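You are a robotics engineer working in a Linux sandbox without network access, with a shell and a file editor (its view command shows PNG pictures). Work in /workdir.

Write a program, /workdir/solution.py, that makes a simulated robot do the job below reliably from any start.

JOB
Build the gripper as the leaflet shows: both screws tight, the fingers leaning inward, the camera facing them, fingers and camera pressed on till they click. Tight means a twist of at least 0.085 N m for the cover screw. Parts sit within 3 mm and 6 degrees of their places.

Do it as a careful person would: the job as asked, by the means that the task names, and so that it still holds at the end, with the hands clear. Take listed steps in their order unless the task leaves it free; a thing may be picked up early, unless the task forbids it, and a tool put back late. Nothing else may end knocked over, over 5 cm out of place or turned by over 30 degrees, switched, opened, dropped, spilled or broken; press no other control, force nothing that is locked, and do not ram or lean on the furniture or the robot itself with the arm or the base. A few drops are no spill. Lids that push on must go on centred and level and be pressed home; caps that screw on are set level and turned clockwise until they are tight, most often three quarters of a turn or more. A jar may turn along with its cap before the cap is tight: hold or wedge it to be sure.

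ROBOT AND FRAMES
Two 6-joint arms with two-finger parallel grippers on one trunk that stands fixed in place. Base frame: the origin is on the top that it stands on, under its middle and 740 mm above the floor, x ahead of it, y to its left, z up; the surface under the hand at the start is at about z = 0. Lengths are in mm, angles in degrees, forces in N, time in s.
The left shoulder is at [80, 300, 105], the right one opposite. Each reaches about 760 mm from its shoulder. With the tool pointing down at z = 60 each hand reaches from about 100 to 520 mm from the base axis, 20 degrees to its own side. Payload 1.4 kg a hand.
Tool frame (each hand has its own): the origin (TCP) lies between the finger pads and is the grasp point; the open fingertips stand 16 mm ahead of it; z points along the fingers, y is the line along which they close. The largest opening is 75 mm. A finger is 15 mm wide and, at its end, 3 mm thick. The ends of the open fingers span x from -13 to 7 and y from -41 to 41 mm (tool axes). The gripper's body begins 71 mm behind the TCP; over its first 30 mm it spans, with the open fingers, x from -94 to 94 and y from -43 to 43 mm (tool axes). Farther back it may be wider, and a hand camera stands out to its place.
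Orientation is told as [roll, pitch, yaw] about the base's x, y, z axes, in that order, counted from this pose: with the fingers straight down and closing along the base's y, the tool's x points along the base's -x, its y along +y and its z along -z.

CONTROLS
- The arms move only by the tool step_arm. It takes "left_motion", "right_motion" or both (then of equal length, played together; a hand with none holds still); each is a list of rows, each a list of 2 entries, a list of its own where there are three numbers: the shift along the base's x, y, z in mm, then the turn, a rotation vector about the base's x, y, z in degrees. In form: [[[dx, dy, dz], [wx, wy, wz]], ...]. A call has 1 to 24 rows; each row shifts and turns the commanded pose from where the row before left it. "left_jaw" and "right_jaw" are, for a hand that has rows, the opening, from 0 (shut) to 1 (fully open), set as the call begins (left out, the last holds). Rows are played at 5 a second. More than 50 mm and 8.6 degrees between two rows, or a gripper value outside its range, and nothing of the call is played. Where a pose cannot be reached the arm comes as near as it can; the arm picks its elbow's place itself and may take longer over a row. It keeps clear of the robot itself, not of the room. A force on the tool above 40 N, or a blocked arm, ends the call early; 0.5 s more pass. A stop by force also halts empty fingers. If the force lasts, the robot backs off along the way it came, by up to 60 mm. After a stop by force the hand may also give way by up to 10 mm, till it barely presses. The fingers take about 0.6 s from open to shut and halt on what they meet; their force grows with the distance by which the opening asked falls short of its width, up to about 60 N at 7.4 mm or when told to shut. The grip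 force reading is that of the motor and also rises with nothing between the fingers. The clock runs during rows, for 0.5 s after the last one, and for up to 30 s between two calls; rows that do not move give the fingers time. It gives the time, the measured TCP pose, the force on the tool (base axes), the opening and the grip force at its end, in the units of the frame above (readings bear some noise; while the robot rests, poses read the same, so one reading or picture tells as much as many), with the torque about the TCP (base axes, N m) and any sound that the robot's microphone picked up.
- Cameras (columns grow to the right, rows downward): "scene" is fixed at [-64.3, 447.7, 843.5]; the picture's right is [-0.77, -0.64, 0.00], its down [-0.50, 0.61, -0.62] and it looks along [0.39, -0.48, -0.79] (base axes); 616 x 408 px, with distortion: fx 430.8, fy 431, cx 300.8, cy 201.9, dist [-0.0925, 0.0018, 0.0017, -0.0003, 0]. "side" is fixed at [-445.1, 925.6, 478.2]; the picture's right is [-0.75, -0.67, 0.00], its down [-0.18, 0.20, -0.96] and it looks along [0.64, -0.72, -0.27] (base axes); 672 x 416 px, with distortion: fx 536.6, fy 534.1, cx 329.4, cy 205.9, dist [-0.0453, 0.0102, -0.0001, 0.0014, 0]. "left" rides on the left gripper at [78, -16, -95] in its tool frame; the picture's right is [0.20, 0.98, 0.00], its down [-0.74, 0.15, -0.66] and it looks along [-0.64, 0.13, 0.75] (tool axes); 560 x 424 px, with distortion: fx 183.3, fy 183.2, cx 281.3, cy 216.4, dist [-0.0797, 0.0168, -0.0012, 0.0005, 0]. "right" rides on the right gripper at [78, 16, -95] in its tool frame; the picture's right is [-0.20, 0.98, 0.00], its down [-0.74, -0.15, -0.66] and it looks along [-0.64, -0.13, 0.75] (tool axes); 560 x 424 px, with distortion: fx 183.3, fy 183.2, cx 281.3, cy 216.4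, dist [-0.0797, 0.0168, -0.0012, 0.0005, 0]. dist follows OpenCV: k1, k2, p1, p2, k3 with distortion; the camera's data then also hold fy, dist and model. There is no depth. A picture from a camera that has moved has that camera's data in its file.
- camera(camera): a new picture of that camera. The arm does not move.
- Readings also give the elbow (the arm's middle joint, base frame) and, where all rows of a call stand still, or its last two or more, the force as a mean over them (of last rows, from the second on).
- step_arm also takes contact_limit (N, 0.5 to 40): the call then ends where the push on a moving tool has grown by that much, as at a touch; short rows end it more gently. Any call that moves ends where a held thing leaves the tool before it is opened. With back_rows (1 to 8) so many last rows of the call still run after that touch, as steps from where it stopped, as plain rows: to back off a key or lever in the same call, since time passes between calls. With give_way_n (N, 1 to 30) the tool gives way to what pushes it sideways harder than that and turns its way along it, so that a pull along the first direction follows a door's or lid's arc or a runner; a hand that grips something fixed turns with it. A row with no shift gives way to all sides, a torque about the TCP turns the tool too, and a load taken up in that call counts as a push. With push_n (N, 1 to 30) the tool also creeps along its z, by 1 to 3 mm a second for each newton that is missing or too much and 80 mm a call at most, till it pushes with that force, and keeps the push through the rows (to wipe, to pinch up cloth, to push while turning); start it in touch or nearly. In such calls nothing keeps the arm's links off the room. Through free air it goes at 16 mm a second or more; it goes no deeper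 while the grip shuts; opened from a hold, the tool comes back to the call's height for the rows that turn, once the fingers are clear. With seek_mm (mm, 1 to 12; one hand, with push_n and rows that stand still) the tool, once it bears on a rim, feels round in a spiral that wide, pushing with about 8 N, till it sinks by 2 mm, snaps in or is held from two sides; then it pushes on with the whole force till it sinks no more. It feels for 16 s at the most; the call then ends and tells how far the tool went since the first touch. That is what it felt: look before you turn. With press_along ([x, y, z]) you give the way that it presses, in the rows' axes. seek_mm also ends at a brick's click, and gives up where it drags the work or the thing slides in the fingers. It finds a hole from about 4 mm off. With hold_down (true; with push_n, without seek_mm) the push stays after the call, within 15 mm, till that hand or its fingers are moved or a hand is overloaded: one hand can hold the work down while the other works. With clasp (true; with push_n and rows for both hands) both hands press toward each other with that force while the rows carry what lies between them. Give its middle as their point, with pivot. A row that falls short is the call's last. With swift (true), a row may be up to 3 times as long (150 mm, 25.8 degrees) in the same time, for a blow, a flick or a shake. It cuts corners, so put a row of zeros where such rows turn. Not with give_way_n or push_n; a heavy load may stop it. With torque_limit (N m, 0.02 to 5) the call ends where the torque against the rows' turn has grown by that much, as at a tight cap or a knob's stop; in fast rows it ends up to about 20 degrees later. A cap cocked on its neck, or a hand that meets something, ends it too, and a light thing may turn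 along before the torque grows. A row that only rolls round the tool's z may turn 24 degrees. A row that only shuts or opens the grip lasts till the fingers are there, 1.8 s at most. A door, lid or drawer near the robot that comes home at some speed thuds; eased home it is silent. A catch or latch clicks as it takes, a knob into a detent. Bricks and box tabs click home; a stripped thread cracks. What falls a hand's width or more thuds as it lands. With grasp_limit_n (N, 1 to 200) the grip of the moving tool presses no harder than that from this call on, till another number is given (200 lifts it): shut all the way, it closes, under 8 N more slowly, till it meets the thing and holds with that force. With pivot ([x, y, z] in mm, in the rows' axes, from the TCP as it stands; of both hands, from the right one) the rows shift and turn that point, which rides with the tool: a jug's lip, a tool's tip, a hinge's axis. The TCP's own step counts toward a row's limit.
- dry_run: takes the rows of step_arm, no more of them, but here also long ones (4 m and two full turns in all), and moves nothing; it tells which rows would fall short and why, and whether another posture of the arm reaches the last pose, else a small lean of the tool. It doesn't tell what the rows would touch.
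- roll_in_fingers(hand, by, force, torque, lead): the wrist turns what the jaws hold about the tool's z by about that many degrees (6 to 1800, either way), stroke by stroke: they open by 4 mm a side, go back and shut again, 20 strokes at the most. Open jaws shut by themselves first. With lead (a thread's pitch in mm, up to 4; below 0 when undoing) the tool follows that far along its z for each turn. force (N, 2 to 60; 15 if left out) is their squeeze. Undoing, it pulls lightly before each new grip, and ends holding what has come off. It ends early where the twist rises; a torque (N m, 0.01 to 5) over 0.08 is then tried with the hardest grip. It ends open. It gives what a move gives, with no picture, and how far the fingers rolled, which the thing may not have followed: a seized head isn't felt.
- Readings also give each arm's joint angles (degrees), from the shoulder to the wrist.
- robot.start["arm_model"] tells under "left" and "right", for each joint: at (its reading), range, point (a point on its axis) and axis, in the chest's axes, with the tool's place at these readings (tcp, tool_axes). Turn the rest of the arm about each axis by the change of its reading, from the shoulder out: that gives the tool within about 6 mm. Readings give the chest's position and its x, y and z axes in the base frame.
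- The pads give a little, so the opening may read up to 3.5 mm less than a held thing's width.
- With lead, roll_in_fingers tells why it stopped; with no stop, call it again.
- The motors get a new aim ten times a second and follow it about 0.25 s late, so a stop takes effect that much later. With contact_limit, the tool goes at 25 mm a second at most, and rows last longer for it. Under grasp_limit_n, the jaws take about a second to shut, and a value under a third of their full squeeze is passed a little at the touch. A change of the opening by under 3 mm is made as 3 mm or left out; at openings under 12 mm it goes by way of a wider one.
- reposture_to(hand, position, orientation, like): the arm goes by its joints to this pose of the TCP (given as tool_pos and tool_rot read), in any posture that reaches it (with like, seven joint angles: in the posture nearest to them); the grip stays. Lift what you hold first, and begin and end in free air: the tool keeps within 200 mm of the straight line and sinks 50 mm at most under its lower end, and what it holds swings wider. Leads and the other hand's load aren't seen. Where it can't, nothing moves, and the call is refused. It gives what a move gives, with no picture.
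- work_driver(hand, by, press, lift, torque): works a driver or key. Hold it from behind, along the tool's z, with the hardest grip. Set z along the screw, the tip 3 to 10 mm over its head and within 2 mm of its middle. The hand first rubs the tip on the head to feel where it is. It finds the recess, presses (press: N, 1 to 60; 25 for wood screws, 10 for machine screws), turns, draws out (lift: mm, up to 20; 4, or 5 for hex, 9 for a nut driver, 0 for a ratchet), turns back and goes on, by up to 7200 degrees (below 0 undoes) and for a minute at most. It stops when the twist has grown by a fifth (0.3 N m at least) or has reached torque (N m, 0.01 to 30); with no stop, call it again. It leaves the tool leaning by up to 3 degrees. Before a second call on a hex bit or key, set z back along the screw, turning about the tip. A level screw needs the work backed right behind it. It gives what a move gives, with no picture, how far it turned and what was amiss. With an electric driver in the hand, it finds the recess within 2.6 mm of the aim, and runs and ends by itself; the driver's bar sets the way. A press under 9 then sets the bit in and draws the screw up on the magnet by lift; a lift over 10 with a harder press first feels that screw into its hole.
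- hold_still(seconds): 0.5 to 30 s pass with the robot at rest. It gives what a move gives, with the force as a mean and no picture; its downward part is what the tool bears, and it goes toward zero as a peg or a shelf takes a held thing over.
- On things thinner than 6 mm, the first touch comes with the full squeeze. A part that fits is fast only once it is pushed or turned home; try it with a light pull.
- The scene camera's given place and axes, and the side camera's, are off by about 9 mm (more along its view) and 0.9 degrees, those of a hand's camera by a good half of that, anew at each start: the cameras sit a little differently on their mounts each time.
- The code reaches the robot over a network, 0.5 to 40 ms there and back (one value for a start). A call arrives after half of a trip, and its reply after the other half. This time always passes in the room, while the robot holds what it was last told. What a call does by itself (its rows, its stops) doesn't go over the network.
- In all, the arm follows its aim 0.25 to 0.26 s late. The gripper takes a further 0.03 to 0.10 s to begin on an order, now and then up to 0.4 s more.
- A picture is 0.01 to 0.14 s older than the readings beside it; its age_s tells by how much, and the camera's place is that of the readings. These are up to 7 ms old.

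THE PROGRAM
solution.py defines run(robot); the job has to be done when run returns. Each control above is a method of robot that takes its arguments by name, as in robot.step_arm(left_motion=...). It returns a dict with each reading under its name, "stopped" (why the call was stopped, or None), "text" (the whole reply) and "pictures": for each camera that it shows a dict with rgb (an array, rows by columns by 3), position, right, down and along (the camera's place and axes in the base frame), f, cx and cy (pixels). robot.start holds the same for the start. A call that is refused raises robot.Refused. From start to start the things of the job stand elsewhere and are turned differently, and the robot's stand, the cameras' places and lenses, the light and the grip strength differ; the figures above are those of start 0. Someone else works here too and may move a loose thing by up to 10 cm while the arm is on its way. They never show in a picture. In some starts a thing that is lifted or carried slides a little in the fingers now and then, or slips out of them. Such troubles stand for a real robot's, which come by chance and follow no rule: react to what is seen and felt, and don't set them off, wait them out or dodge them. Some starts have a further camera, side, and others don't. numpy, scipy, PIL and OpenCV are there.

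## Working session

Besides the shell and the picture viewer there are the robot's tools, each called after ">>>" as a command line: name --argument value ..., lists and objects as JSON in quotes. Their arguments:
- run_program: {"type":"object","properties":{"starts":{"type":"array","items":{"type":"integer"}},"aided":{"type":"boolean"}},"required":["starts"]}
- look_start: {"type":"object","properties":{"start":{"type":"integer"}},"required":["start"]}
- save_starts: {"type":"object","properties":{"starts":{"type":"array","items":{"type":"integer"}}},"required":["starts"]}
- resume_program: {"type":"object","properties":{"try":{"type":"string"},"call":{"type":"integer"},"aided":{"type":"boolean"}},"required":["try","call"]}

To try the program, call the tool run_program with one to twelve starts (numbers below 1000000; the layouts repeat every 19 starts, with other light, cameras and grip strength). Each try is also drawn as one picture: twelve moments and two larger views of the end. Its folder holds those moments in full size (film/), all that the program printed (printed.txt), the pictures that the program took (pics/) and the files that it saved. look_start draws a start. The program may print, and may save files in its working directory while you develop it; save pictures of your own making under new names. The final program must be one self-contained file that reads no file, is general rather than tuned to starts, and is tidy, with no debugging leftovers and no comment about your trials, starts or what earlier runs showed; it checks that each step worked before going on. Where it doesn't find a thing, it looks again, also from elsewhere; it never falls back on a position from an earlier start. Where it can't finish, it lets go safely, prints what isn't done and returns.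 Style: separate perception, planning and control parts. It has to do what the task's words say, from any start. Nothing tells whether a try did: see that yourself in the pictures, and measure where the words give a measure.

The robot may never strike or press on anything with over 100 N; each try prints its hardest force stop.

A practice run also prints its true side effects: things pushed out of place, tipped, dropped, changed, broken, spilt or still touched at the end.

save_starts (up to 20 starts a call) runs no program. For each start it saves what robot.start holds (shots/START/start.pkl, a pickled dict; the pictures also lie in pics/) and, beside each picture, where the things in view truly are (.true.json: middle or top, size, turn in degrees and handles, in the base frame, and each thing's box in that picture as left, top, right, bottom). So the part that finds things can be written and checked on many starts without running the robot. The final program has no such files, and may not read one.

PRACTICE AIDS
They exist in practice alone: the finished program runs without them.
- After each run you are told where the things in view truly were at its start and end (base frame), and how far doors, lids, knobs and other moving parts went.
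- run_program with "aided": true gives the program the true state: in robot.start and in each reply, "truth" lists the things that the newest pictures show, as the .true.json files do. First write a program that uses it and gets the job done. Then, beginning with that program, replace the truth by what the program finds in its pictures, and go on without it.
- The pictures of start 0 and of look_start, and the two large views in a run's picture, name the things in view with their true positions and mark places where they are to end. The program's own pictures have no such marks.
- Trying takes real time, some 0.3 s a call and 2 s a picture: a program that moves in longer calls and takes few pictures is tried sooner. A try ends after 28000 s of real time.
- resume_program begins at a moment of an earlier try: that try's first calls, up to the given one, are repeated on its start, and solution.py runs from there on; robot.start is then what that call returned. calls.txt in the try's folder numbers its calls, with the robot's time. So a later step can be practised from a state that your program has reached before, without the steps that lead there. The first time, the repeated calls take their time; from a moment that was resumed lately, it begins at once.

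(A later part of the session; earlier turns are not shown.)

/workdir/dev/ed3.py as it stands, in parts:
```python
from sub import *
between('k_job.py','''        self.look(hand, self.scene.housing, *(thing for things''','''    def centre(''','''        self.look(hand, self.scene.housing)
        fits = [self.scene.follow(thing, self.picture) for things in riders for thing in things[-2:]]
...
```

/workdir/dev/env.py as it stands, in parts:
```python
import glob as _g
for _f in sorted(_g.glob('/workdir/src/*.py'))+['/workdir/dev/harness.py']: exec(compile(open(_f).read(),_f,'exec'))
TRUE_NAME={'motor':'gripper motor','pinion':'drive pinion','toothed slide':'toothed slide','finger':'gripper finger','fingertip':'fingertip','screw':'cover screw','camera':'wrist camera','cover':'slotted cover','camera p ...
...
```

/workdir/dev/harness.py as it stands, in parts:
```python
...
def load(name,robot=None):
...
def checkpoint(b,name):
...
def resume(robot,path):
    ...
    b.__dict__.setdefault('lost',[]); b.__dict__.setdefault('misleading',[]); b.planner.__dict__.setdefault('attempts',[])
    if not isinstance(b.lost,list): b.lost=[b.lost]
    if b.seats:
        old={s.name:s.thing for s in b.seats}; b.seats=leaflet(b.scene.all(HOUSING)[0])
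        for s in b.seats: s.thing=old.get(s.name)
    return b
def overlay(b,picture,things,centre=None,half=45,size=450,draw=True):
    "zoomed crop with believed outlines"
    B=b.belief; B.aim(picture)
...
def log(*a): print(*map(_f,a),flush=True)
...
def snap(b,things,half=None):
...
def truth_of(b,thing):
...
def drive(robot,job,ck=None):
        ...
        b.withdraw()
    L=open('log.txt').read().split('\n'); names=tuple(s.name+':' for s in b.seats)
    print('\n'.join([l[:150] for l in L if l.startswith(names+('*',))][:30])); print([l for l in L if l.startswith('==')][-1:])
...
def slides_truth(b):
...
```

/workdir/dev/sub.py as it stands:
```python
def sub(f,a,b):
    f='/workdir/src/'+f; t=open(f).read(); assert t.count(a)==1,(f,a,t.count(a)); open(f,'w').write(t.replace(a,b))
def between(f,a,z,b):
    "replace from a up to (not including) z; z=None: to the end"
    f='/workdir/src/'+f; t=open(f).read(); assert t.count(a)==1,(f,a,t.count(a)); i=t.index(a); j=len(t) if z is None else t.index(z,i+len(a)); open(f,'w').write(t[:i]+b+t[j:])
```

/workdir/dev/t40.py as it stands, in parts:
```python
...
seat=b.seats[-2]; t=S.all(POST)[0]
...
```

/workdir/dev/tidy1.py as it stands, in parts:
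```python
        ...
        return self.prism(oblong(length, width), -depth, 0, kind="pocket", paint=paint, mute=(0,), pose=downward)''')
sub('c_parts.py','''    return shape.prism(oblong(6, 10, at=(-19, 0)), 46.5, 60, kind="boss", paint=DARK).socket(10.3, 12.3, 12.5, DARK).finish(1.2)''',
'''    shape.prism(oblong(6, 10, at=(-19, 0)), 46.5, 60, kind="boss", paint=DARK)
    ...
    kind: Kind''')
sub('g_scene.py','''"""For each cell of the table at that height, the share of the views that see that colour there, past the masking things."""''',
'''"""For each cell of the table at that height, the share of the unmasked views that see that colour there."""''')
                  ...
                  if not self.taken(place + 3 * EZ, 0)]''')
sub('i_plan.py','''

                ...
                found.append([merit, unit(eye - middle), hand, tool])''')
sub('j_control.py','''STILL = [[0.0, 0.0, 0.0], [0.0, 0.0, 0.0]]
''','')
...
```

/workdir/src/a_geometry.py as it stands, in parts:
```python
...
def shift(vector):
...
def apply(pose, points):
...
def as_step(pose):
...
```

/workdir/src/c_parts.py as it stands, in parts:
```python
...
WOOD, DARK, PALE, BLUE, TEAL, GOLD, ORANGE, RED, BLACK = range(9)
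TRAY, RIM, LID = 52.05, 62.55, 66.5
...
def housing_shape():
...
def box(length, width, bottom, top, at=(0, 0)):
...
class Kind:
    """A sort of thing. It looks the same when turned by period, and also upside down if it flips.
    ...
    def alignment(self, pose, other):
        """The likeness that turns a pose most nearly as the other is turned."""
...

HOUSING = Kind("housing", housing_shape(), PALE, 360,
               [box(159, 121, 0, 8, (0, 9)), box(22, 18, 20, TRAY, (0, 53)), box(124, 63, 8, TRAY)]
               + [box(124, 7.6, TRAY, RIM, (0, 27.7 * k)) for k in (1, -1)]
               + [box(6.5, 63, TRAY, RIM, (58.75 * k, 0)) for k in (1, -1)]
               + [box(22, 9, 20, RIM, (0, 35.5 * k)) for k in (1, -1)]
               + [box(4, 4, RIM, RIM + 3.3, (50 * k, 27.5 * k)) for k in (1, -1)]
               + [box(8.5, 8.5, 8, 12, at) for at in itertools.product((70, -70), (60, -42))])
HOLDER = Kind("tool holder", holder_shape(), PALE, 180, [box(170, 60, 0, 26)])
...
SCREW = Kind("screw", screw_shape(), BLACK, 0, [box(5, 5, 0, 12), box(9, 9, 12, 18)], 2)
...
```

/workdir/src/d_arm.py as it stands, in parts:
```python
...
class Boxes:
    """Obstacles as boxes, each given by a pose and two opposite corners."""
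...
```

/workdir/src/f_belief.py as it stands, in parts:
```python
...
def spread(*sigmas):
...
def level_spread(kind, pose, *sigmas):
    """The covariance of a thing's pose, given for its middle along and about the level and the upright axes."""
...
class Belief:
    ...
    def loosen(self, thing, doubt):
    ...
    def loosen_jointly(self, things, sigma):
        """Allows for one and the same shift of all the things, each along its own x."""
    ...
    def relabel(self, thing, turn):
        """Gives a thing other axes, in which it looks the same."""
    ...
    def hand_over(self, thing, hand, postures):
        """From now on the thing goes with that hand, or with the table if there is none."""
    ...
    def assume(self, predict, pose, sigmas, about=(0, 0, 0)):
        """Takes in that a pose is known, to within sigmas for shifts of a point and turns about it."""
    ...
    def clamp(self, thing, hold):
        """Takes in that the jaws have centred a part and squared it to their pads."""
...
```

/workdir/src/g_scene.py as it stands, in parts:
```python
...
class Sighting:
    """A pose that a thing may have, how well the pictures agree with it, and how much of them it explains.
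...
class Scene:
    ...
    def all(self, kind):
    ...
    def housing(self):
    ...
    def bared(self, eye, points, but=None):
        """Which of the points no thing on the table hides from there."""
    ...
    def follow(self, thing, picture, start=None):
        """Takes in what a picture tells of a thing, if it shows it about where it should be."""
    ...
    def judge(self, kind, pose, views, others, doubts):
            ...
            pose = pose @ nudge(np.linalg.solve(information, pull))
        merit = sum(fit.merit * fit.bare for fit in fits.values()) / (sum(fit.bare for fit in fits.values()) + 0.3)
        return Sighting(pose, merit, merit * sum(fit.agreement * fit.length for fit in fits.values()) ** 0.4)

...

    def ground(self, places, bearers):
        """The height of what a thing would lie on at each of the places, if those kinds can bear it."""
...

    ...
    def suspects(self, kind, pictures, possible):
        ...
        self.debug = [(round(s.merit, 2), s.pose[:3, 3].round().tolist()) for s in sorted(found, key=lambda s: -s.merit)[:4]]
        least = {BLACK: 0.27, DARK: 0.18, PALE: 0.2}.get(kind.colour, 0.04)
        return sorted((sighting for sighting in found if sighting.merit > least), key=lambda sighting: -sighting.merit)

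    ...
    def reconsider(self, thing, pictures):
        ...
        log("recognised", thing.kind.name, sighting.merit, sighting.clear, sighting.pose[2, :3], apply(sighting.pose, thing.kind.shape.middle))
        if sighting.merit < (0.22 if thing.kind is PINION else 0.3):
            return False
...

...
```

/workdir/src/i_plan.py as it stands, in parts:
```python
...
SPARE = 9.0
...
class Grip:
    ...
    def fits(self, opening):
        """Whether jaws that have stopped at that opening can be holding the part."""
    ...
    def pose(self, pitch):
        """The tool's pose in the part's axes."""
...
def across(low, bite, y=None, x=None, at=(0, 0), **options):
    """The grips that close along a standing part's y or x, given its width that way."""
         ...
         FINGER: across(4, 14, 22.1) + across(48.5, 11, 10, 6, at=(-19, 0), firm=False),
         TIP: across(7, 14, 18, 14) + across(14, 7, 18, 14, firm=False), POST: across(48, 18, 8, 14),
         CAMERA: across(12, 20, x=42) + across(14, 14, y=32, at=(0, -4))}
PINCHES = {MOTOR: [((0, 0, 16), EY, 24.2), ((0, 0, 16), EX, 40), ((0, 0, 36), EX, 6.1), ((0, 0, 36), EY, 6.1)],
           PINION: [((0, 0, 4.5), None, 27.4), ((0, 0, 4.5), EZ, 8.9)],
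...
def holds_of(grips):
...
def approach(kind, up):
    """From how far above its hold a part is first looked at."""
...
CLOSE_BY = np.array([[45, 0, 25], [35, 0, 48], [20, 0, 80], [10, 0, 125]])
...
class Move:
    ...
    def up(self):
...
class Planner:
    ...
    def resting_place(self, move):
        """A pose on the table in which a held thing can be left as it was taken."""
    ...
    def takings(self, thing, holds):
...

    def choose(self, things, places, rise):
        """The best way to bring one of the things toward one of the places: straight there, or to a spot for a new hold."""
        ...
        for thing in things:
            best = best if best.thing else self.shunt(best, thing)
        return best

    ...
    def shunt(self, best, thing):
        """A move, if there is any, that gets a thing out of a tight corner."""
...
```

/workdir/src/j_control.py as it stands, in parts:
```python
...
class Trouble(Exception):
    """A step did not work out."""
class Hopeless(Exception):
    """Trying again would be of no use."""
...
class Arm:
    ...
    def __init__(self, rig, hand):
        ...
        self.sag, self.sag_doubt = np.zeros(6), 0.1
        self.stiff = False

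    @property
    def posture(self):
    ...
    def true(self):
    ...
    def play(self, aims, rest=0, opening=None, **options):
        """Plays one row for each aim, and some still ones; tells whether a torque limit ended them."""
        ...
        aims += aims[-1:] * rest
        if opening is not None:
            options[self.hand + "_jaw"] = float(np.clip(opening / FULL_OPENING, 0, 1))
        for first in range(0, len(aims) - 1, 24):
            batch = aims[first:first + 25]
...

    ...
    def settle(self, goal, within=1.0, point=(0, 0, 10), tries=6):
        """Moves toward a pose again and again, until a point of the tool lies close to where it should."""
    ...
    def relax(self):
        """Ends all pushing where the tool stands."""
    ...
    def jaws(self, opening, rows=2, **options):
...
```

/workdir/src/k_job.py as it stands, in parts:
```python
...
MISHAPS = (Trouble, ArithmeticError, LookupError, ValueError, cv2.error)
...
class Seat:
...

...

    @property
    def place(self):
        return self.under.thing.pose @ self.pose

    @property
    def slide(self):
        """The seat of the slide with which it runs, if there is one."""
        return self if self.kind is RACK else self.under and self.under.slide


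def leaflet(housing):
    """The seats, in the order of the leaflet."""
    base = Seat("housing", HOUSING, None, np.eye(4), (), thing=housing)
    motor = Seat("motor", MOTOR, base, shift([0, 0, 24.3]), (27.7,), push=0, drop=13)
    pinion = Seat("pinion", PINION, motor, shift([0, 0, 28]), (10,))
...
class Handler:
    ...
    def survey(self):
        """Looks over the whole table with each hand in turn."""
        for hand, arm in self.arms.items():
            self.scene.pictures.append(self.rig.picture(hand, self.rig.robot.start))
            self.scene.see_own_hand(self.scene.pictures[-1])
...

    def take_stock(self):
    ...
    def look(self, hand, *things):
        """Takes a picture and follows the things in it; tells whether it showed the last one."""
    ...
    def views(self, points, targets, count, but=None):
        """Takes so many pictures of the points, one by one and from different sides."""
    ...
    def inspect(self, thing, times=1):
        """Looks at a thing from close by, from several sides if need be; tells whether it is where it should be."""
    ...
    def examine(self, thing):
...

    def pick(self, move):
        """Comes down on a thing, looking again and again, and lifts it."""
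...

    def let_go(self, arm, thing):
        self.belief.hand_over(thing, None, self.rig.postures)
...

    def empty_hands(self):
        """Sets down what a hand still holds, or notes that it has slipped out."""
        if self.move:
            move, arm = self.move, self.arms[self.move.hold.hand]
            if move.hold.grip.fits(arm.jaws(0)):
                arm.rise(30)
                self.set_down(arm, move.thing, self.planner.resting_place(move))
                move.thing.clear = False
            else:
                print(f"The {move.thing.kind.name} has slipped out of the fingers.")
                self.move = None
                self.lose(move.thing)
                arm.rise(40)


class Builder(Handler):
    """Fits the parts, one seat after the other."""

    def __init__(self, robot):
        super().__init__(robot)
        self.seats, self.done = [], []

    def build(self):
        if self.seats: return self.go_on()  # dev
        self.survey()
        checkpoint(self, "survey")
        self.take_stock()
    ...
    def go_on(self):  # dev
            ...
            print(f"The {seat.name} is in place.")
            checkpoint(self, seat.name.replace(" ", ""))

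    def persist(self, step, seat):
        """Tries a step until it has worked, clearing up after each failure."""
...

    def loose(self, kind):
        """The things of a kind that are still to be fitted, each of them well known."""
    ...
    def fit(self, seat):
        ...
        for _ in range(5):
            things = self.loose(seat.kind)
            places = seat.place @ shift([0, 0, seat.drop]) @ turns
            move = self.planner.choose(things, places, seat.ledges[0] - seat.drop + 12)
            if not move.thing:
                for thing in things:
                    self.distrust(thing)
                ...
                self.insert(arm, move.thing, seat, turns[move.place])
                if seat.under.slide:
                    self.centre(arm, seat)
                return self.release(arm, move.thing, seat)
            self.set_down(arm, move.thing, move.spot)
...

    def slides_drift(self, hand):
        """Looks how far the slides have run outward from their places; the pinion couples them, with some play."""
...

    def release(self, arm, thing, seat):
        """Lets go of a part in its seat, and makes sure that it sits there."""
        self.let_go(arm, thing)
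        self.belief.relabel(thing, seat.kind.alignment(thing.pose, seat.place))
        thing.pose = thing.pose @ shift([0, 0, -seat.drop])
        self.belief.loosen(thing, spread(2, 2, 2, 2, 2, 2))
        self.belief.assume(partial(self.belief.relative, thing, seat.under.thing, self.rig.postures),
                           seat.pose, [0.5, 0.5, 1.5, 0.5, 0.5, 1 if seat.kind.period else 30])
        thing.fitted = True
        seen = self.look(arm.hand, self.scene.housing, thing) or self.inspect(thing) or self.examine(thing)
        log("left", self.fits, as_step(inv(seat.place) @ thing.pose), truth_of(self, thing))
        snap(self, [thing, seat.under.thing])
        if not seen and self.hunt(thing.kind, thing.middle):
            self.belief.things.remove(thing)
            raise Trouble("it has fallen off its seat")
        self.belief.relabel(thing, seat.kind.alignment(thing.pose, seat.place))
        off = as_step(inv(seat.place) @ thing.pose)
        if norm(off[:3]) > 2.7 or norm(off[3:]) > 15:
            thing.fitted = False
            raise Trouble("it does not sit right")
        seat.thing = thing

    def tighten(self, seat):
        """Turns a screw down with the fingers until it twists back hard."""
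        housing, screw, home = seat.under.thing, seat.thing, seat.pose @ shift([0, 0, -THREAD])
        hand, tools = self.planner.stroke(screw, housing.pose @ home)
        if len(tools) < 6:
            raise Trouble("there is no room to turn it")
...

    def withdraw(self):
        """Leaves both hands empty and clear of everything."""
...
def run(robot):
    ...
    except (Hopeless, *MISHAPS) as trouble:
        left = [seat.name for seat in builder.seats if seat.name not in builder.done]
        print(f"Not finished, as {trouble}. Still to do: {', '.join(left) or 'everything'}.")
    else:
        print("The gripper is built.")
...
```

View /workdir/runs/042_start8/ov0.png

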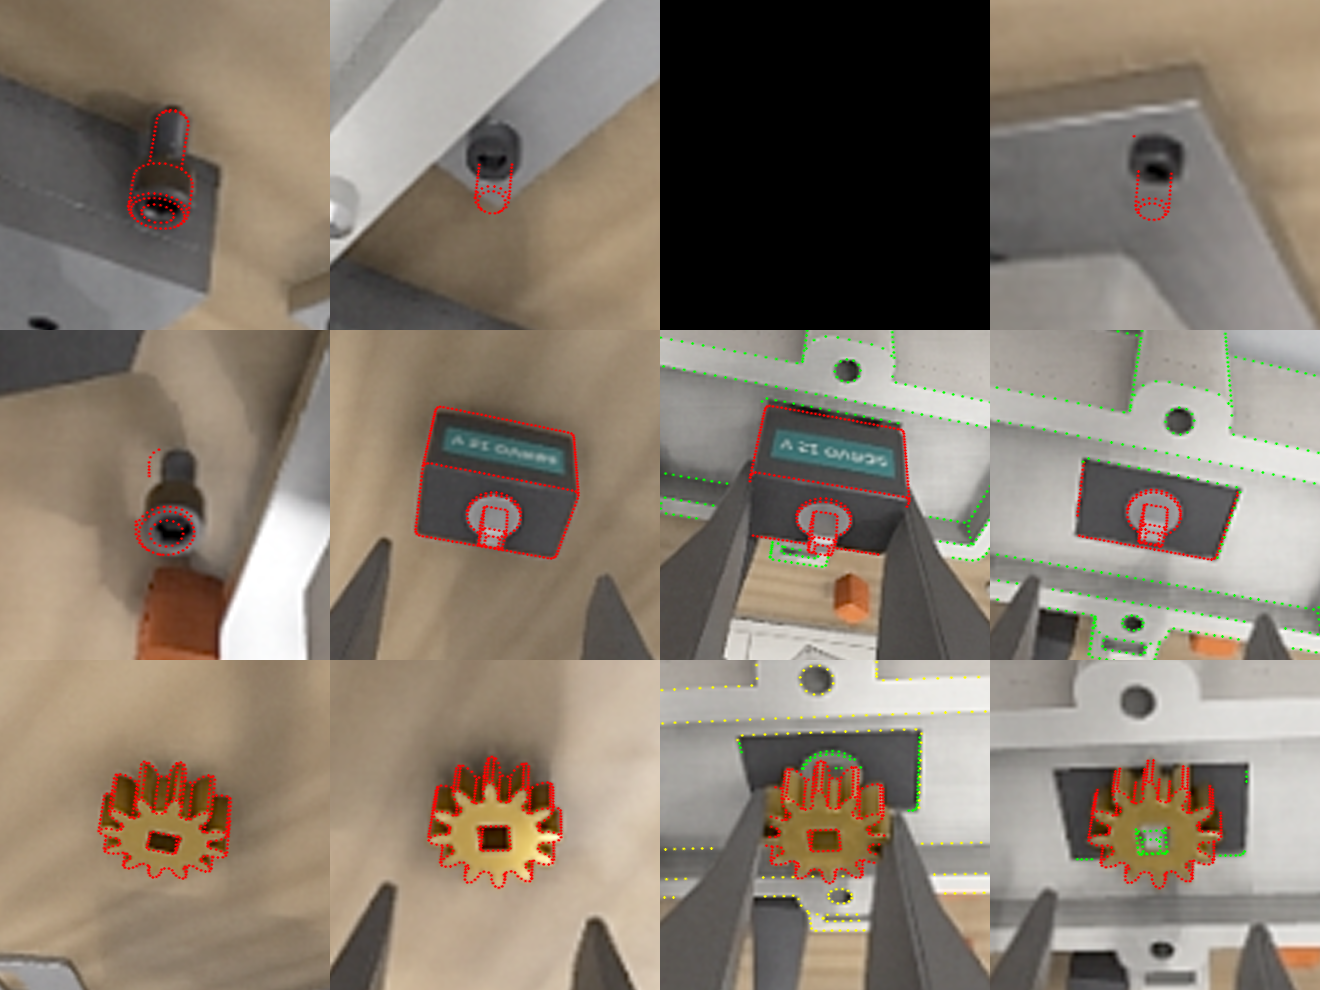

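```bash
cd /workdir/dev; cat > e50.py <<'E'
from sub import *
sub('c_parts.py','''HOUSING = Kind("housing", housing_shape(), PALE, 360,
               [box(159, 121, 0, 8, (0, 9)), box(22, 18, 20, TRAY, (0, 53)), box(124, 63, 8, TRAY)]
''','''PLATE = [box(159, 121, 0, 8, (0, 9))] + [box(8.5, 8.5, 8, 12, at) for at in itertools.product((70, -70), (60, -42))]
HOUSING = Kind("housing", housing_shape(), PALE, 360,
               PLATE + [box(22, 18, 20, TRAY, (0, 53)), box(124, 63, 8, TRAY)]
''')
sub('c_parts.py','''(50 * k, 27.5 * k)) for k in (1, -1)]
               + [box(8.5, 8.5, 8, 12, at) for at in itertools.product((70, -70), (60, -42))])''','''(50 * k, 27.5 * k)) for k in (1, -1)])''')
sub('g_scene.py','''        merit = sum(fit.merit * fit.bare for fit in fits.values()) / (sum(fit.bare for fit in fits.values()) + 0.3)
''','''        if self.intrudes(kind, pose):
            return Sighting(pose, 0, 0)
        merit = sum(fit.merit * fit.bare for fit in fits.values()) / (sum(fit.bare for fit in fits.values()) + 0.3)
''')
sub('g_scene.py','''    def ground(self, places, bearers):''','''    def intrudes(self, kind, pose):
        """Whether such a thing would lie in a known one of its kind; a screw, in the housing's plate or its bolts."""
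        solids = [(thing.pose, *corners) for thing in self.all(kind) if not thing.hand for corners in kind.boxes]
        solids += [(self.housing.pose, *corners) for corners in PLATE if kind is SCREW]
        cores = np.c_[apply(pose, np.mean(kind.boxes, 1)), np.ones(len(kind.boxes))]
        return bool(solids) and Boxes(solids).gap(cores).min() < 0

    def ground(self, places, bearers):''')
E
python e50.py; grep -n "class Boxes" -A22 ../src/*.py | cut -c1-170; grep -n "HOUSING.boxes\|\.boxes\[0\]" ../src/*.py
sed -i 's/<16\]/<int(sys.argv[4]) if len(sys.argv)>4 else 0]/; s/min()<int(sys.argv\[4\]) if len(sys.argv)>4 else 0\]/min()<(int(sys.argv[4]) if len(sys.argv)>4 else 16)]/' t35.py
time python t35.py 042_start8 end "[(428,-14,9),(338,191,8),(440,50,8),(441,188,8),(338,53,8)]"
```

```text
../src/d_arm.py:134:class Boxes:
../src/d_arm.py-135-    """Obstacles as boxes, each given by a pose and two opposite corners."""
../src/d_arm.py-136-
../src/d_arm.py-137-    def __init__(self, boxes):
../src/d_arm.py-138-        self.into = np.array([inv(pose @ shift(np.add(low, high) / 2)) for pose, low, high in boxes], np.float32)
../src/d_arm.py-139-        self.half = np.array([np.subtract(high, low) / 2 for _, low, high in boxes], np.float32)
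../src/d_arm.py-140-
../src/d_arm.py-141-    def gap(self, balls):
../src/d_arm.py-142-        """Distance of each ball from the nearest box."""
../src/d_arm.py-143-        centres = balls[..., :3].reshape(-1, 3).astype(np.float32)
../src/d_arm.py-144-        local = (centres @ self.into[:, :3, :3].reshape(-1, 3).T).reshape(len(centres), -1, 3) + self.into[:, :3, 3]
../src/d_arm.py-145-        beyond = np.abs(local) - self.half
../src/d_arm.py-146-        outside = np.maximum(beyond, 0)
../src/d_arm.py-147-        distance = np.sqrt(np.einsum("nbk,nbk->nb", outside, outside)) + np.minimum(beyond.max(2), 0)
../src/d_arm.py-148-        return distance.min(1).reshape(balls.shape[:-1]) - balls[..., 3]
../src/d_arm.py-149-
../src/d_arm.py-150-
../src/d_arm.py-151-def gap_to_segment(balls, a, b):
../src/d_arm.py-152-    """Distance of balls (postures by balls) from one segment for each posture."""
../src/d_arm.py-153-    span, offset = (b - a)[:, None], balls[..., :3] - a[:, None]
../src/d_arm.py-154-    t = np.clip((offset * span).sum(2) / (span * span).sum(2), 0, 1)
../src/d_arm.py-155-    return norm(offset - t[..., None] * span, axis=2) - balls[..., 3]
../src/g_scene.py:276:                    apply(pose, kind.boxes[0].mean(0)), 0):
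../src/g_scene.py:279:                for picture in self.views_of(apply(pose, kind.boxes[0].mean(0)), kind.colour, self.pictures, 4):
(428,-14,9) 083_right.png 0.22 [0.04 -0.03 1.00] [428.52 -13.84 9.41] ((0.62,0.21,1.00),(0.78,0.52,1.00),(0.72,0.27,1.00))
(428,-14,9) 455_right.png 0.23 [0.01 -0.02 1.00] [428.25 -14.11 9.44] ((0.62,0.24,1.00),(0.73,0.54,1.00),(0.78,0.26,1.00))
(428,-14,9) 696_right.png 0.22 [-0.00 0.00 1.00] [427.87 -13.81 9.28] ((0.61,0.19,1.00),(0.78,0.50,1.00),(0.60,0.36,1.00))
(428,-14,9) 795_right.png 0.20 [-0.00 -0.01 1.00] [427.98 -14.09 9.35] ((0.64,0.22,1.00),(0.67,0.49,1.00),(0.60,0.33,1.00))
(428,-14,9) 974_right.png 0.22 [0.06 -0.03 1.00] [427.66 -13.98 9.72] ((0.67,0.25,1.00),(0.70,0.48,1.00),(0.53,0.40,1.00))
(338,191,8) 183_left.png 0 [0.01 0.02 1.00] [337.16 190.51 4.49] ((0.65,0.97,0.75),None,None,None)
(338,191,8) 724_left.png 0.11 [0.55 -0.81 0.19] [340.85 193.28 12.53] ((0.42,0.35,0.95),(0.36,0.14,0.84),(0.32,0.21,0.85),(0.54,0.39,0.75))
(338,191,8) 824_left.png 0 [0.06 0.02 1.00] [337.35 190.54 4.00] ((0.73,0.86,0.69),None,None)
(338,191,8) 1007_left.png 0 [0.02 -0.02 1.00] [337.96 191.11 -0.04] (None,None,None,None)
(440,50,8) 133_right.png 0.09 [0.59 -0.78 0.19] [436.46 49.04 12.18] ((0.29,0.19,0.95),(0.28,0.16,0.88),(0.63,0.54,0.37))
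(441,188,8) 534_left.png 0 [0.02 -0.10 0.99] [439.84 191.31 3.65] ((0.72,0.58,0.48),None,None,None)
(338,53,8) 956_right.png 0 [-0.08 0.16 0.98] [337.61 49.83 2.71] ((0.52,0.49,0.41),None,None,(0.62,0.53,0.38))
real	1m4.967s
user	1m7.330s
sys	0m0.268s
```

```bash
cd /workdir/dev; cat > e51.py <<'E'
from sub import *
sub('g_scene.py','least = {BLACK: 0.27,','least = {BLACK: 0.22,')
sub('g_scene.py','if sighting.merit < (0.22 if thing.kind is PINION else 0.3):','if sighting.merit < {SCREW: 0.17, PINION: 0.22, POST: 0.25}.get(thing.kind, 0.3):')
sub('i_plan.py','''         TIP: across(7, 14, 18, 14) + across(14, 7, 18, 14, firm=False), POST: across(48, 18, 8, 14),
''','''         TIP: across(7, 14, 18, 14) + across(14, 7, 18, 14, firm=False),
         POST: across(48, 18, 8, 14) + across(62, 18, 8, 14),
''')
sub('i_plan.py','''            best = best if best.thing else self.shunt(best, thing)
''','''            if not best.thing and not (thing.kind is POST and thing.standing):
                best = self.shunt(best, thing)
''')
sub('i_plan.py','''    def choose(self, things, places, rise):''','''    def best_hold(self, things, grips):
        """Of the things and the holds with these grips, the pair that is easiest to reach."""
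        holds = holds_of(grips)
        merits = np.array([self.takings(thing, holds) for thing in things])
        which, how = np.unravel_index(merits.argmax(), merits.shape)
        return (things[which], holds[how]) if merits.max() > 0 else (None, None)

    def choose(self, things, places, rise):''')
sub('j_control.py','''        self.stiff = False

''','''        self.stiff, self.shut = False, False

''')
sub('j_control.py','''    @property
    def force(self):
        reading''','''    @property
    def lag(self):
        """How far the tool trails its aim."""
        return norm((self.true.pose(self.aim - self.sag) - self.pose)[:3, 3])

    @property
    def force(self):
        reading''')
sub('j_control.py','''        if opening is not None:
            options[''','''        if opening is not None:
            self.shut = opening == 0
            options[''')
between('k_job.py','''    def pick(self, move):''','''    def let_go(self, arm, thing):''','''    def close_on(self, thing, hold):
        """Comes down on a thing, looking again and again, and shuts the jaws; tells whether they hold it."""
        arm = self.arms[hold.hand]
        for stages in ((12, 2),), ((3, 1.2), (0, 0.8)):
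            for height, within in stages:
                arm.settle(shift([0, 0, height]) @ thing.pose @ hold.pose, within)
            self.look(hold.hand, self.scene.housing, thing)
        return hold.grip.fits(arm.jaws(0, 4))

    def pick(self, move):
        """Makes sure that a thing is still there, and takes it up."""
        thing, hold, hand = move.thing, move.hold, move.hold.hand
        arm, rise = self.arms[hand], approach(thing.kind, move.up)

        def above():
            return shift([0, 0, rise]) @ thing.pose @ hold.pose

        def come_over():
            self.go(arm, above(), hold.grip.opening)
            return self.look(hand, self.scene.housing, thing)

        self.belief.loosen(thing, level_spread(thing.kind, thing.pose, 2, 2, 0, 0, 0, 3))
        hidden = self.scene.bared(apply(above(), self.belief.mounts[hand][:3, 3]), thing.points, thing).mean() < 0.6
        if hidden or not come_over():
            if not self.inspect(thing, 2):
                self.distrust(thing)
                raise Trouble("it is not where it was")
            come_over()
        log("over", self.fits, hidden, truth_of(self, thing))
        snap(self, [thing])
        if not self.close_on(thing, hold):
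            log("missed", arm.opening, truth_of(self, thing))
            self.distrust(thing)
            arm.jaws(hold.grip.opening, 3)
            arm.rise(rise)
            raise Trouble("it was not between the fingers")
        self.belief.hand_over(thing, hand, self.rig.postures)
        self.belief.clamp(thing, hold)
        self.move = move
        self.lift(arm, thing)
        self.look(hand, thing)
        log("lifted", as_step(hold.pose @ thing.pose), self.fits, arm.opening, truth_of(self, thing))

    def lift(self, arm, thing):
        """Raises a held thing, or lets go of it if it does not come along."""
        for _ in range(2):
            arm.rise(15)
            log("lag", arm.lag, arm.force)
            if arm.lag > 11:
                arm.relax()
                self.let_go(arm, thing)
                self.distrust(thing)
                raise Trouble("it is stuck fast")

''')
between('k_job.py','''    def empty_hands(self):''','''

class Builder''','''    def empty_hands(self):
        """Sets down what a hand still carries, or notes that it has slipped out; opens jaws that are shut."""
        if self.move:
            move, arm = self.move, self.arms[self.move.hold.hand]
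            if move.hold.grip.fits(arm.jaws(0)):
                self.lift(arm, move.thing)
                self.set_down(arm, move.thing, self.planner.resting_place(move))
                move.thing.clear = False
            else:
                print(f"The {move.thing.kind.name} has slipped out of the fingers.")
                self.move = None
                self.lose(move.thing)
                arm.rise(20)
        for arm in self.arms.values():
            if arm.shut:
                arm.jaws(arm.opening + SPARE, 3)
                arm.rise(25)
''')
sub('k_job.py','''            checkpoint(self, seat.name.replace(" ", ""))
''','''            checkpoint(self, seat.name.replace(" ", ""))
        self.persist(self.centre, next(seat for seat in self.seats if seat.kind is RACK))
''')
sub('k_job.py','''            things = self.loose(seat.kind)
''','''            things = self.loose(seat.kind)
            for thing in things:
                if seat.bears(thing) and not seat.clicks:
                    return self.accept(thing, seat)
''')
sub('k_job.py','''                if seat.under.slide:
                    self.centre(arm, seat)
''','')
sub('k_job.py','''        return self if self.kind is RACK else self.under and self.under.slide
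''','''        return self if self.kind is RACK else self.under and self.under.slide

    def bears(self, thing):
        """Whether that thing sits here."""
        off = as_step(inv(self.place) @ thing.pose @ self.kind.alignment(thing.pose, self.place))
        return norm(off[:3]) < 2.7 and norm(off[3:]) < 15
''')
between('k_job.py','''    def slides_drift(self, hand):''','''    def tighten(self, seat):''','''    def release(self, arm, thing, seat):
        """Lets go of a part in its seat, and makes sure that it sits there."""
        self.let_go(arm, thing)
        self.belief.relabel(thing, seat.kind.alignment(thing.pose, seat.place))
        thing.pose = thing.pose @ shift([0, 0, -seat.drop])
        self.belief.loosen(thing, spread(2, 2, 2, 2, 2, 2))
        if seat.under.slide:
            self.loosen_slides(0.8)
        self.belief.assume(partial(self.belief.relative, thing, seat.under.thing, self.rig.postures),
                           seat.pose, [0.5, 0.5, 1.5, 0.5, 0.5, 1 if seat.kind.period else 30])
        thing.fitted = True
        seen = self.look(arm.hand, self.scene.housing, thing) or self.inspect(thing) or self.examine(thing)
        log("left", self.fits, as_step(inv(seat.place) @ thing.pose), truth_of(self, thing))
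        snap(self, [thing, seat.under.thing])
        if not seen and self.hunt(thing.kind, thing.middle):
            self.belief.things.remove(thing)
            raise Trouble("it has fallen off its seat")
        if not seat.bears(thing) and not seat.clicks:
            thing.fitted, thing.clear = False, False
            raise Trouble("it does not sit right")
        self.accept(thing, seat)

    def accept(self, thing, seat):
        self.belief.relabel(thing, seat.kind.alignment(thing.pose, seat.place))
        seat.thing, thing.fitted = thing, True

''')
sub('k_job.py','''    def withdraw(self):''','''    def loosen_slides(self, sigma):
        """Allows for a shift of the slides and of what they carry; the pinion couples them, with some play."""
        first, second = ([seat.thing for seat in self.seats if seat.thing and seat.slide is slide]
                         for slide in self.seats if slide.kind is RACK)
        for things, share in (first + second, 1), (first, 0.3), (second, 0.3):
            self.belief.loosen_jointly(things, share * sigma)

    def slides_drift(self):
        """Looks how far the slides stand outward of their places."""
        tips, fingers = self.scene.all(TIP), self.scene.all(FINGER)
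        self.loosen_slides(1.5)
        fits = [self.scene.follow(thing, picture) for picture in self.views(np.vstack([tip.points for tip in tips]), CLOSE_BY, 3)
                for thing in fingers + tips]
        log("drift", [f and f.agreement for f in fits], [(inv(s.place) @ s.thing.pose)[0, 3] for s in self.seats if s.slide], norm(tips[0].middle - tips[1].middle) / 2 - 17, slides_truth(self))
        snap(self, tips + fingers, 50)
        if not any(fits):
            raise Trouble("the fingers are not to be seen")
        return norm(tips[0].middle - tips[1].middle) / 2 - 17

    def centre(self, seat):
        """Pressing parts on shifts the slides: leads them back to their places by a fingertip."""
        for _ in range(4):
            drift = self.slides_drift()
            tip, hold = self.planner.best_hold(self.scene.all(TIP), across(11, 10, y=18))
            if abs(drift) < 0.4 or not tip:
                return
            arm = self.arms[hold.hand]
            self.go(arm, shift([0, 0, 30]) @ tip.pose @ hold.pose, hold.grip.opening)
            self.look(arm.hand, self.scene.housing, tip)
            if self.close_on(tip, hold):
                log("gripped", arm.pose[:3, 3], arm.force, slides_truth(self))
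                arm.settle(shift(-drift * tip.pose[:3, 0]) @ arm.pose, 0.3, tries=2)
                arm.relax()
                log("led", arm.pose[:3, 3], arm.force)
            self.empty_hands()

    def withdraw(self):''')
E
python e51.py; sed -i "s/    if not isinstance(b.lost,list)/    for a in b.arms.values(): a.__dict__.setdefault('shut',False)\n    if not isinstance(b.lost,list)/" harness.py; python t40.py; grep -n "def slides_truth" -A6 harness.py; python - <<'E'
import json,glob
t=json.load(open(sorted(glob.glob('/workdir/shots/8/**/*.true.json',recursive=True))[0]))
print(t if not isinstance(t,list) else t[:2])
E
```

```text
[507.43 -163.96 4.27] -71.59 [502.77 -149.59 -0.02] 108.03 [521.77 -208.30 3.97] [380.74 20.05 0.05] -89.88
0 ((l,G(0,w8,lip0),0.50),(r,G(90,w14,lip0),0.67),(r,G(90,w14,lip0),0.25),(r,G(90,w14,lip0),0.21),(r,G(90,w14,lip0),0.41),(r,G(90,w14,lip0),0.22),(r,G(90,w14,lip0),0.90),(r,G(90,w14,lip0),0.78),(r,G(90,w14,lip0),0.68),(r,G(90,w14,lip0),0.56),(r,G(90,w14,lip0),0.50))
0.78 right G(90,w14,lip0) 0
-1 ((l,G(0,w8,lip0),0.50),(r,G(90,w14,lip0),0.67),(r,G(90,w14,lip0),0.10),(r,G(90,w14,lip0),0.15),(r,G(90,w14,lip0),0.35),(r,G(90,w14,lip0),0.15),(l,G(0,w8,lip0),0.24),(r,G(90,w14,lip0),0.90),(r,G(90,w14,lip0),0.78),(r,G(90,w14,lip0),0.68),(r,G(90,w14,lip0),0.54),(r,G(90,w14,lip0),0.50))
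0.78 right G(90,w14,lip0) 0
-2 ((l,G(0,w8,lip0),0.50),(r,G(90,w14,lip0),0.67),(r,G(90,w14,lip0),0.12),(r,G(90,w14,lip0),0.22),(r,G(90,w14,lip0),0.09),(l,G(0,w8,lip0),0.28),(r,G(90,w14,lip0),0.90),(r,G(90,w14,lip0),0.78),(r,G(90,w14,lip0),0.62),(r,G(90,w14,lip0),0.53),(r,G(90,w14,lip0),0.50))
0.78 right G(90,w14,lip0) 0
-3 ((l,G(0,w8,lip0),0.50),(r,G(90,w14,lip0),0.49),(r,G(90,w14,lip0),0.09),(r,G(90,w14,lip0),0.10),(r,G(90,w14,lip0),0.04),(l,G(0,w8,lip0),0.32),(r,G(90,w14,lip0),0.90),(r,G(90,w14,lip0),0.78),(r,G(90,w14,lip0),0.56),(r,G(90,w14,lip0),0.53),(r,G(90,w14,lip0),0.45))
0.78 right G(90,w14,lip0) 0
2 ((l,G(0,w8,lip0),0.50),(r,G(90,w14,lip0),0.68),(r,G(90,w14,lip0),0.57),(r,G(90,w14,lip0),0.36),(r,G(90,w14,lip0),0.41),(r,G(90,w14,lip0),0.35),(r,G(90,w14,lip0),0.90),(r,G(90,w14,lip0),0.78),(r,G(90,w14,lip0),0.68),(r,G(90,w14,lip0),0.59),(r,G(90,w14,lip0),0.50))
0.78 right G(90,w14,lip0) 0
109:def slides_truth(b):
110-    T=b.rig.robot.truth or []; g=lambda n:[t for t in T if t['name']==n]; out=[]
111-    for n,d in (('toothed slide',26),('gripper finger',58),('fingertip',34)):
112-        if len(g(n))==2: out.append((abs(g(n)[0]['centre'][1]-g(n)[1]['centre'][1])-d)/2)
113-    return out,[wrap(t['yaw'],30) for t in g('drive pinion')]
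{'time_s': 0.0, 'things': [{'name': 'gripper motor', 'centre': [288.0, -33.0, 19.0], 'size': [40.0, 24.0, 38.0], 'yaw': -169.0, 'tilt': 0, 'foot_top_z': [0.0, 38.0]}, {'name': 'drive pinion', 'centre': [433.0, 457.0, 5.0], 'size': [28.0, 28.0, 9.0], 'yaw': -150.0, 'tilt': 0, 'foot_top_z': [0.0, 9.0], 'box': [366, 197, 387, 215]}, {'name': 'toothed slide', 'centre': [215.0, 313.0, 14.0], 'size': [62.0, 32.0, 28.0], 'yaw': 117.0, 'tilt': 0, 'foot_top_z': [0.0, 28.0]}, {'name': 'toothed slide', 'centre': [322.0, 326.0, 14.0], 'size': [62.0, 32.0, 28.0], 'yaw': -57.0, 'tilt': 0, 'foot_top_z': [0.0, 28.0], 'box': [290, 57, 360, 117]}, {'name': 'slotted cover', 'centre': [483.0, 301.0, 8.0], 'size': [124.0, 80.0, 16.0], 'yaw': -46.0, 'tilt': 0, 'foot_top_z': [0.0, 16.0], 'box': [223, 174, 312, 239]}, {'name': 'fingertip', 'centre': [457.0, 158.0, 12.0], 'size': [14.0, 18.0, 23.0], 'yaw': 180.0, 'tilt': 0, 'foot_top_z': [0.0, 23.0], 'box': [143, 167, 168, 186]}, {'name': 'fingertip', 'centre': [524.0, 160.0, 12.0], 'size': [14.0, 18.0, 23.0], 'yaw': 143.0, 'tilt': 0, 'foot_top_z': [0.0, 23.0], 'box': [152, 207, 174, 227]}, {'name': 'camera post', 'centre': [484.0, -90.0, 47.0], 'size': [14.0, 8.0, 85.0], 'yaw': -76.0, 'tilt': 0, 'foot_top_z': [4.0, 89.0]}, {'name': 'cover screw', 'centre': [465.0, 126.0, 9.0], 'size': [10.0, 10.0, 18.0], 'yaw': 98.0, 'tilt': 0, 'foot_top_z': [0.0, 18.0], 'box': [123, 170, 137, 181]}, {'name': 'cover screw', 'centre': [428.0, -15.0, 9.0], 'size': [10.0, 10.0, 18.0], 'yaw': 124.0, 'tilt': 0, 'foot_top_z': [0.0, 18.0]}, {'name': 'gripper finger', 'centre': [358.0, -6.0, 30.0], 'size': [34.0, 22.0, 60.0], 'yaw': 135.0, 'tilt': 0, 'foot_top_z': [0.0, 60.0]}, {'name': 'gripper finger', 'centre': [491.0, 89.0, 30.0], 'size': [34.0, 22.0, 60.0], 'yaw':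 171.0, 'tilt': 0, 'foot_top_z': [0.0, 60.0], 'box': [72, 171, 120, 220]}, {'name': 'wrist camera', 'centre': [169.0, -240.0, 17.0], 'size': [42.0, 32.0, 34.0], 'yaw': -51.0, 'tilt': 0, 'foot_top_z': [0.0, 34.0]}, {'name': 't-handle hex key', 'centre': [496.0, -136.0, 57.0], 'size': [16.0, 56.0, 106.0], 'yaw': -76.0, 'tilt': 0, 'foot_top_z': [4.0, 110.0]}, {'name': 'tool holder', 'centre': [481.0, -75.0, 13.0], 'size': [170.0, 60.0, 26.0], 'yaw': -76.0, 'tilt': 0, 'foot_top_z': [0.0, 26.0], 'box': [-12, 125, 50, 179]}, {'name': 'filament spool', 'centre': [665.0, -350.0, 31.0], 'size': [200.0, 190.0, 61.0], 'yaw': -71.0, 'tilt': 0, 'foot_top_z': [0.0, 61.0]}]}
```

```bash
cd /workdir/dev; cat > e52.py <<'E'
from sub import *
between('k_job.py','''        self.seats, self.done = [], []
''','''    def loose(self, kind):''','''        self.seats, self.todo = [], {"find the parts and fit them": None}

    def steps(self):
        for seat in self.seats:
            yield f"fit the {seat.name}", partial(self.fit, seat)
            if seat.kind is SCREW:
                yield f"tighten the {seat.name}", partial(self.tighten, seat)
        yield "centre the slides", self.centre

    def build(self):
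        if self.seats: return self.go_on()  # dev
        if not self.scene.pictures:  # dev
         self.survey()  # dev
        #self.survey()
        checkpoint(self, "survey")
        self.take_stock()
        self.seats = leaflet(self.scene.housing)
        self.todo = dict(self.steps())
        checkpoint(self, "stock")
        self.go_on()  # dev
    def go_on(self):  # dev
        for name, step in list(self.todo.items()):
            self.planner.attempts = []
            self.persist(name, step)
            del self.todo[name]
            print(f"Done: {name}.")
            checkpoint(self, name.replace("fit the", "").replace(" the", "").replace(" ", ""))

    def persist(self, name, step):
        """Tries a step until it has worked, clearing up after each failure."""
        for _ in range(12):
            try:
                self.empty_hands()
                return step()
            except MISHAPS as trouble:
                print(f"Trying to {name}: {trouble}.")
                log(__import__("traceback").format_exc() * (not isinstance(trouble, Trouble)))
        raise Hopeless(f"all tries to {name} have failed")

''')
sub('k_job.py','''        if not self.scene.pictures:  # dev
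         self.survey()  # dev
        #self.survey()
''','''        self.survey()
''')
sub('k_job.py','''        """Looks over the whole table with each hand in turn."""
''','''        """Looks over the whole table with each hand in turn."""
        if self.scene.pictures: return  # dev
''')
sub('k_job.py','''        left = [seat.name for seat in builder.seats if seat.name not in builder.done]
        print(f"Not finished, as {trouble}. Still to do: {', '.join(left) or 'everything'}.")
''','''        print(f"Not finished, as {trouble}. Still to do: {', '.join(builder.todo)}.")
''')
sub('k_job.py','''    @property
    def slide(self):''','''    @property
    def nominal(self):
        """Its pose in the housing's axes, as the leaflet has it."""
        return self.under.nominal @ self.pose if self.under else self.pose

    @property
    def slide(self):''')
between('k_job.py','''    def slides_drift(self):''','''            tip, hold = self.planner''','''    def slides_drift(self):
        """Looks how far the slides stand outward of their places."""
        tips = [seat for seat in self.seats if seat.kind is TIP]
        things = self.scene.all(FINGER) + [seat.thing for seat in tips]
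        self.loosen_slides(1.5)
        pictures = self.views(np.vstack([seat.thing.points for seat in tips]), CLOSE_BY, 3)
        if not sum(bool(self.scene.follow(thing, picture)) for picture in pictures for thing in things):
            raise Trouble("the fingers are not to be seen")
        log("drift", [(inv(self.scene.housing.pose @ s.nominal) @ s.thing.pose)[0, 3] for s in self.seats if s.slide], slides_truth(self))
        snap(self, things[::-1], 50)
        return np.mean([(inv(self.scene.housing.pose @ seat.nominal) @ seat.thing.pose)[0, 3] for seat in tips])

    def centre(self):
        """Pressing parts on shifts the slides: leads them back to their places by a fingertip."""
        for _ in range(4):
            drift = self.slides_drift()
''')
E
python e52.py
python - <<'E'
t=open('/workdir/dev/harness.py').read()
t=t.replace('''        for s in b.seats: s.thing=old.get(s.name)
''','''        for s in b.seats: s.thing=old.get(s.name)
        if 'todo' in b.__dict__: b.todo={n:f for n,f in b.steps() if n in b.todo}
        else: b.todo={n:f for n,f in b.steps() if not any(n.endswith('the '+d) for d in b.done)}
''')
t=t.replace("names=tuple(s.name+':' for s in b.seats)","names=('Trying','drift','The ')")
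open('/workdir/dev/harness.py','w').write(t)
E
python -c "from env import *"; cat wrapper_solution.py; ls /workdir/runs | tail -8; grep -h "^== \(camera\|survey\|secondfingertip\)" ../runs/042_start*/log.txt | cut -c1-60; cat ../runs/042_start4/printed.txt | tail -20
```

```text
import sys; sys.path.insert(0,'/workdir/dev')
from env import *
def run(robot):
    drive(robot,Builder.build)
040_start15
040_start3
041_start200
041_start201
042_start4
042_start6
042_start7
042_start8
== survey: call 48, t=87.5 real 99 cpu 4 wait {'step_arm': 6
== secondfingertip: call 812, t=1370.7 real 2083 cpu 95 wait
== camerapost: call 842, t=1409.1 real 2145 cpu 96 wait {'st
== camera: call 893, t=1483.3 real 2262 cpu 99 wait {'step_a
== survey: call 48, t=88.6 real 93 cpu 3 wait {'step_arm': 6
== secondfingertip: call 587, t=1040.2 real 1517 cpu 61 wait
== camerapost: call 618, t=1086.5 real 1571 cpu 63 wait {'st
== camera: call 645, t=1129.1 real 1623 cpu 64 wait {'step_a
== survey: call 48, t=87.2 real 93 cpu 3 wait {'step_arm': 6
== secondfingertip: call 773, t=1346.3 real 1912 cpu 102 wai
== camerapost: call 879, t=1557.4 real 2199 cpu 117 wait {'s
== camera: call 936, t=1641.2 real 2319 cpu 121 wait {'step_
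== survey: call 48, t=88.7 real 96 cpu 4 wait {'step_arm': 6
motor: the right arm fell short: stopped in row 8 (right hand): the held thing left the tool; the commanded pose is now the measured one
* FINISHED
["== camera: call 893, t=1483.3 real 2262 cpu 99 wait {'step_arm': 1945.9, 'camera': 195.9}"]
```

```bash
cd /workdir; for d in runs/0[34]*; do echo -n "$d: "; (grep "^== " $d/log.txt 2>/dev/null | tail -1 | cut -c1-50) | tr '\n' ' '; echo; done | tail -32; cp dev/wrapper_solution.py solution.py; nproc
```

```text
runs/030_start11: 
runs/030_start12: 
runs/030_start13: 
runs/030_start14: 
runs/030_start15: 
runs/030_start16: 
runs/030_start17: 
runs/030_start18: 
runs/031_start1: 
runs/032_start1: 
runs/032_start3: 
runs/032_start6: 
runs/033_start0: 
runs/033_start18: 
runs/033_start2: 
runs/033_start4: 
runs/033_start5: 
runs/033_start8: 
runs/034_start107: 
runs/035_start0: 
runs/036_start4: 
runs/037_start5: == end: call 727, t=1254.0 real 1553 cpu 91 wait { 
runs/038_start5: == firstfingertip: call 522, t=1061.2 real 1193 cp 
runs/039_start5: == firstslide: call 861, t=1854.3 real 2598 cpu 29 
runs/040_start15: == camera: call 814, t=1355.0 real 2347 cpu 72 wai 
runs/040_start3: == camera: call 791, t=1256.9 real 2126 cpu 64 wai 
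runs/041_start200: 
runs/041_start201: 
runs/042_start4: == camera: call 893, t=1483.3 real 2262 cpu 99 wai 
runs/042_start6: == camera: call 645, t=1129.1 real 1623 cpu 64 wai 
runs/042_start7: == camera: call 936, t=1641.2 real 2319 cpu 121 wa 
runs/042_start8: == end: call 983, t=2775.7 real 3505 cpu 721 wait  
2
```

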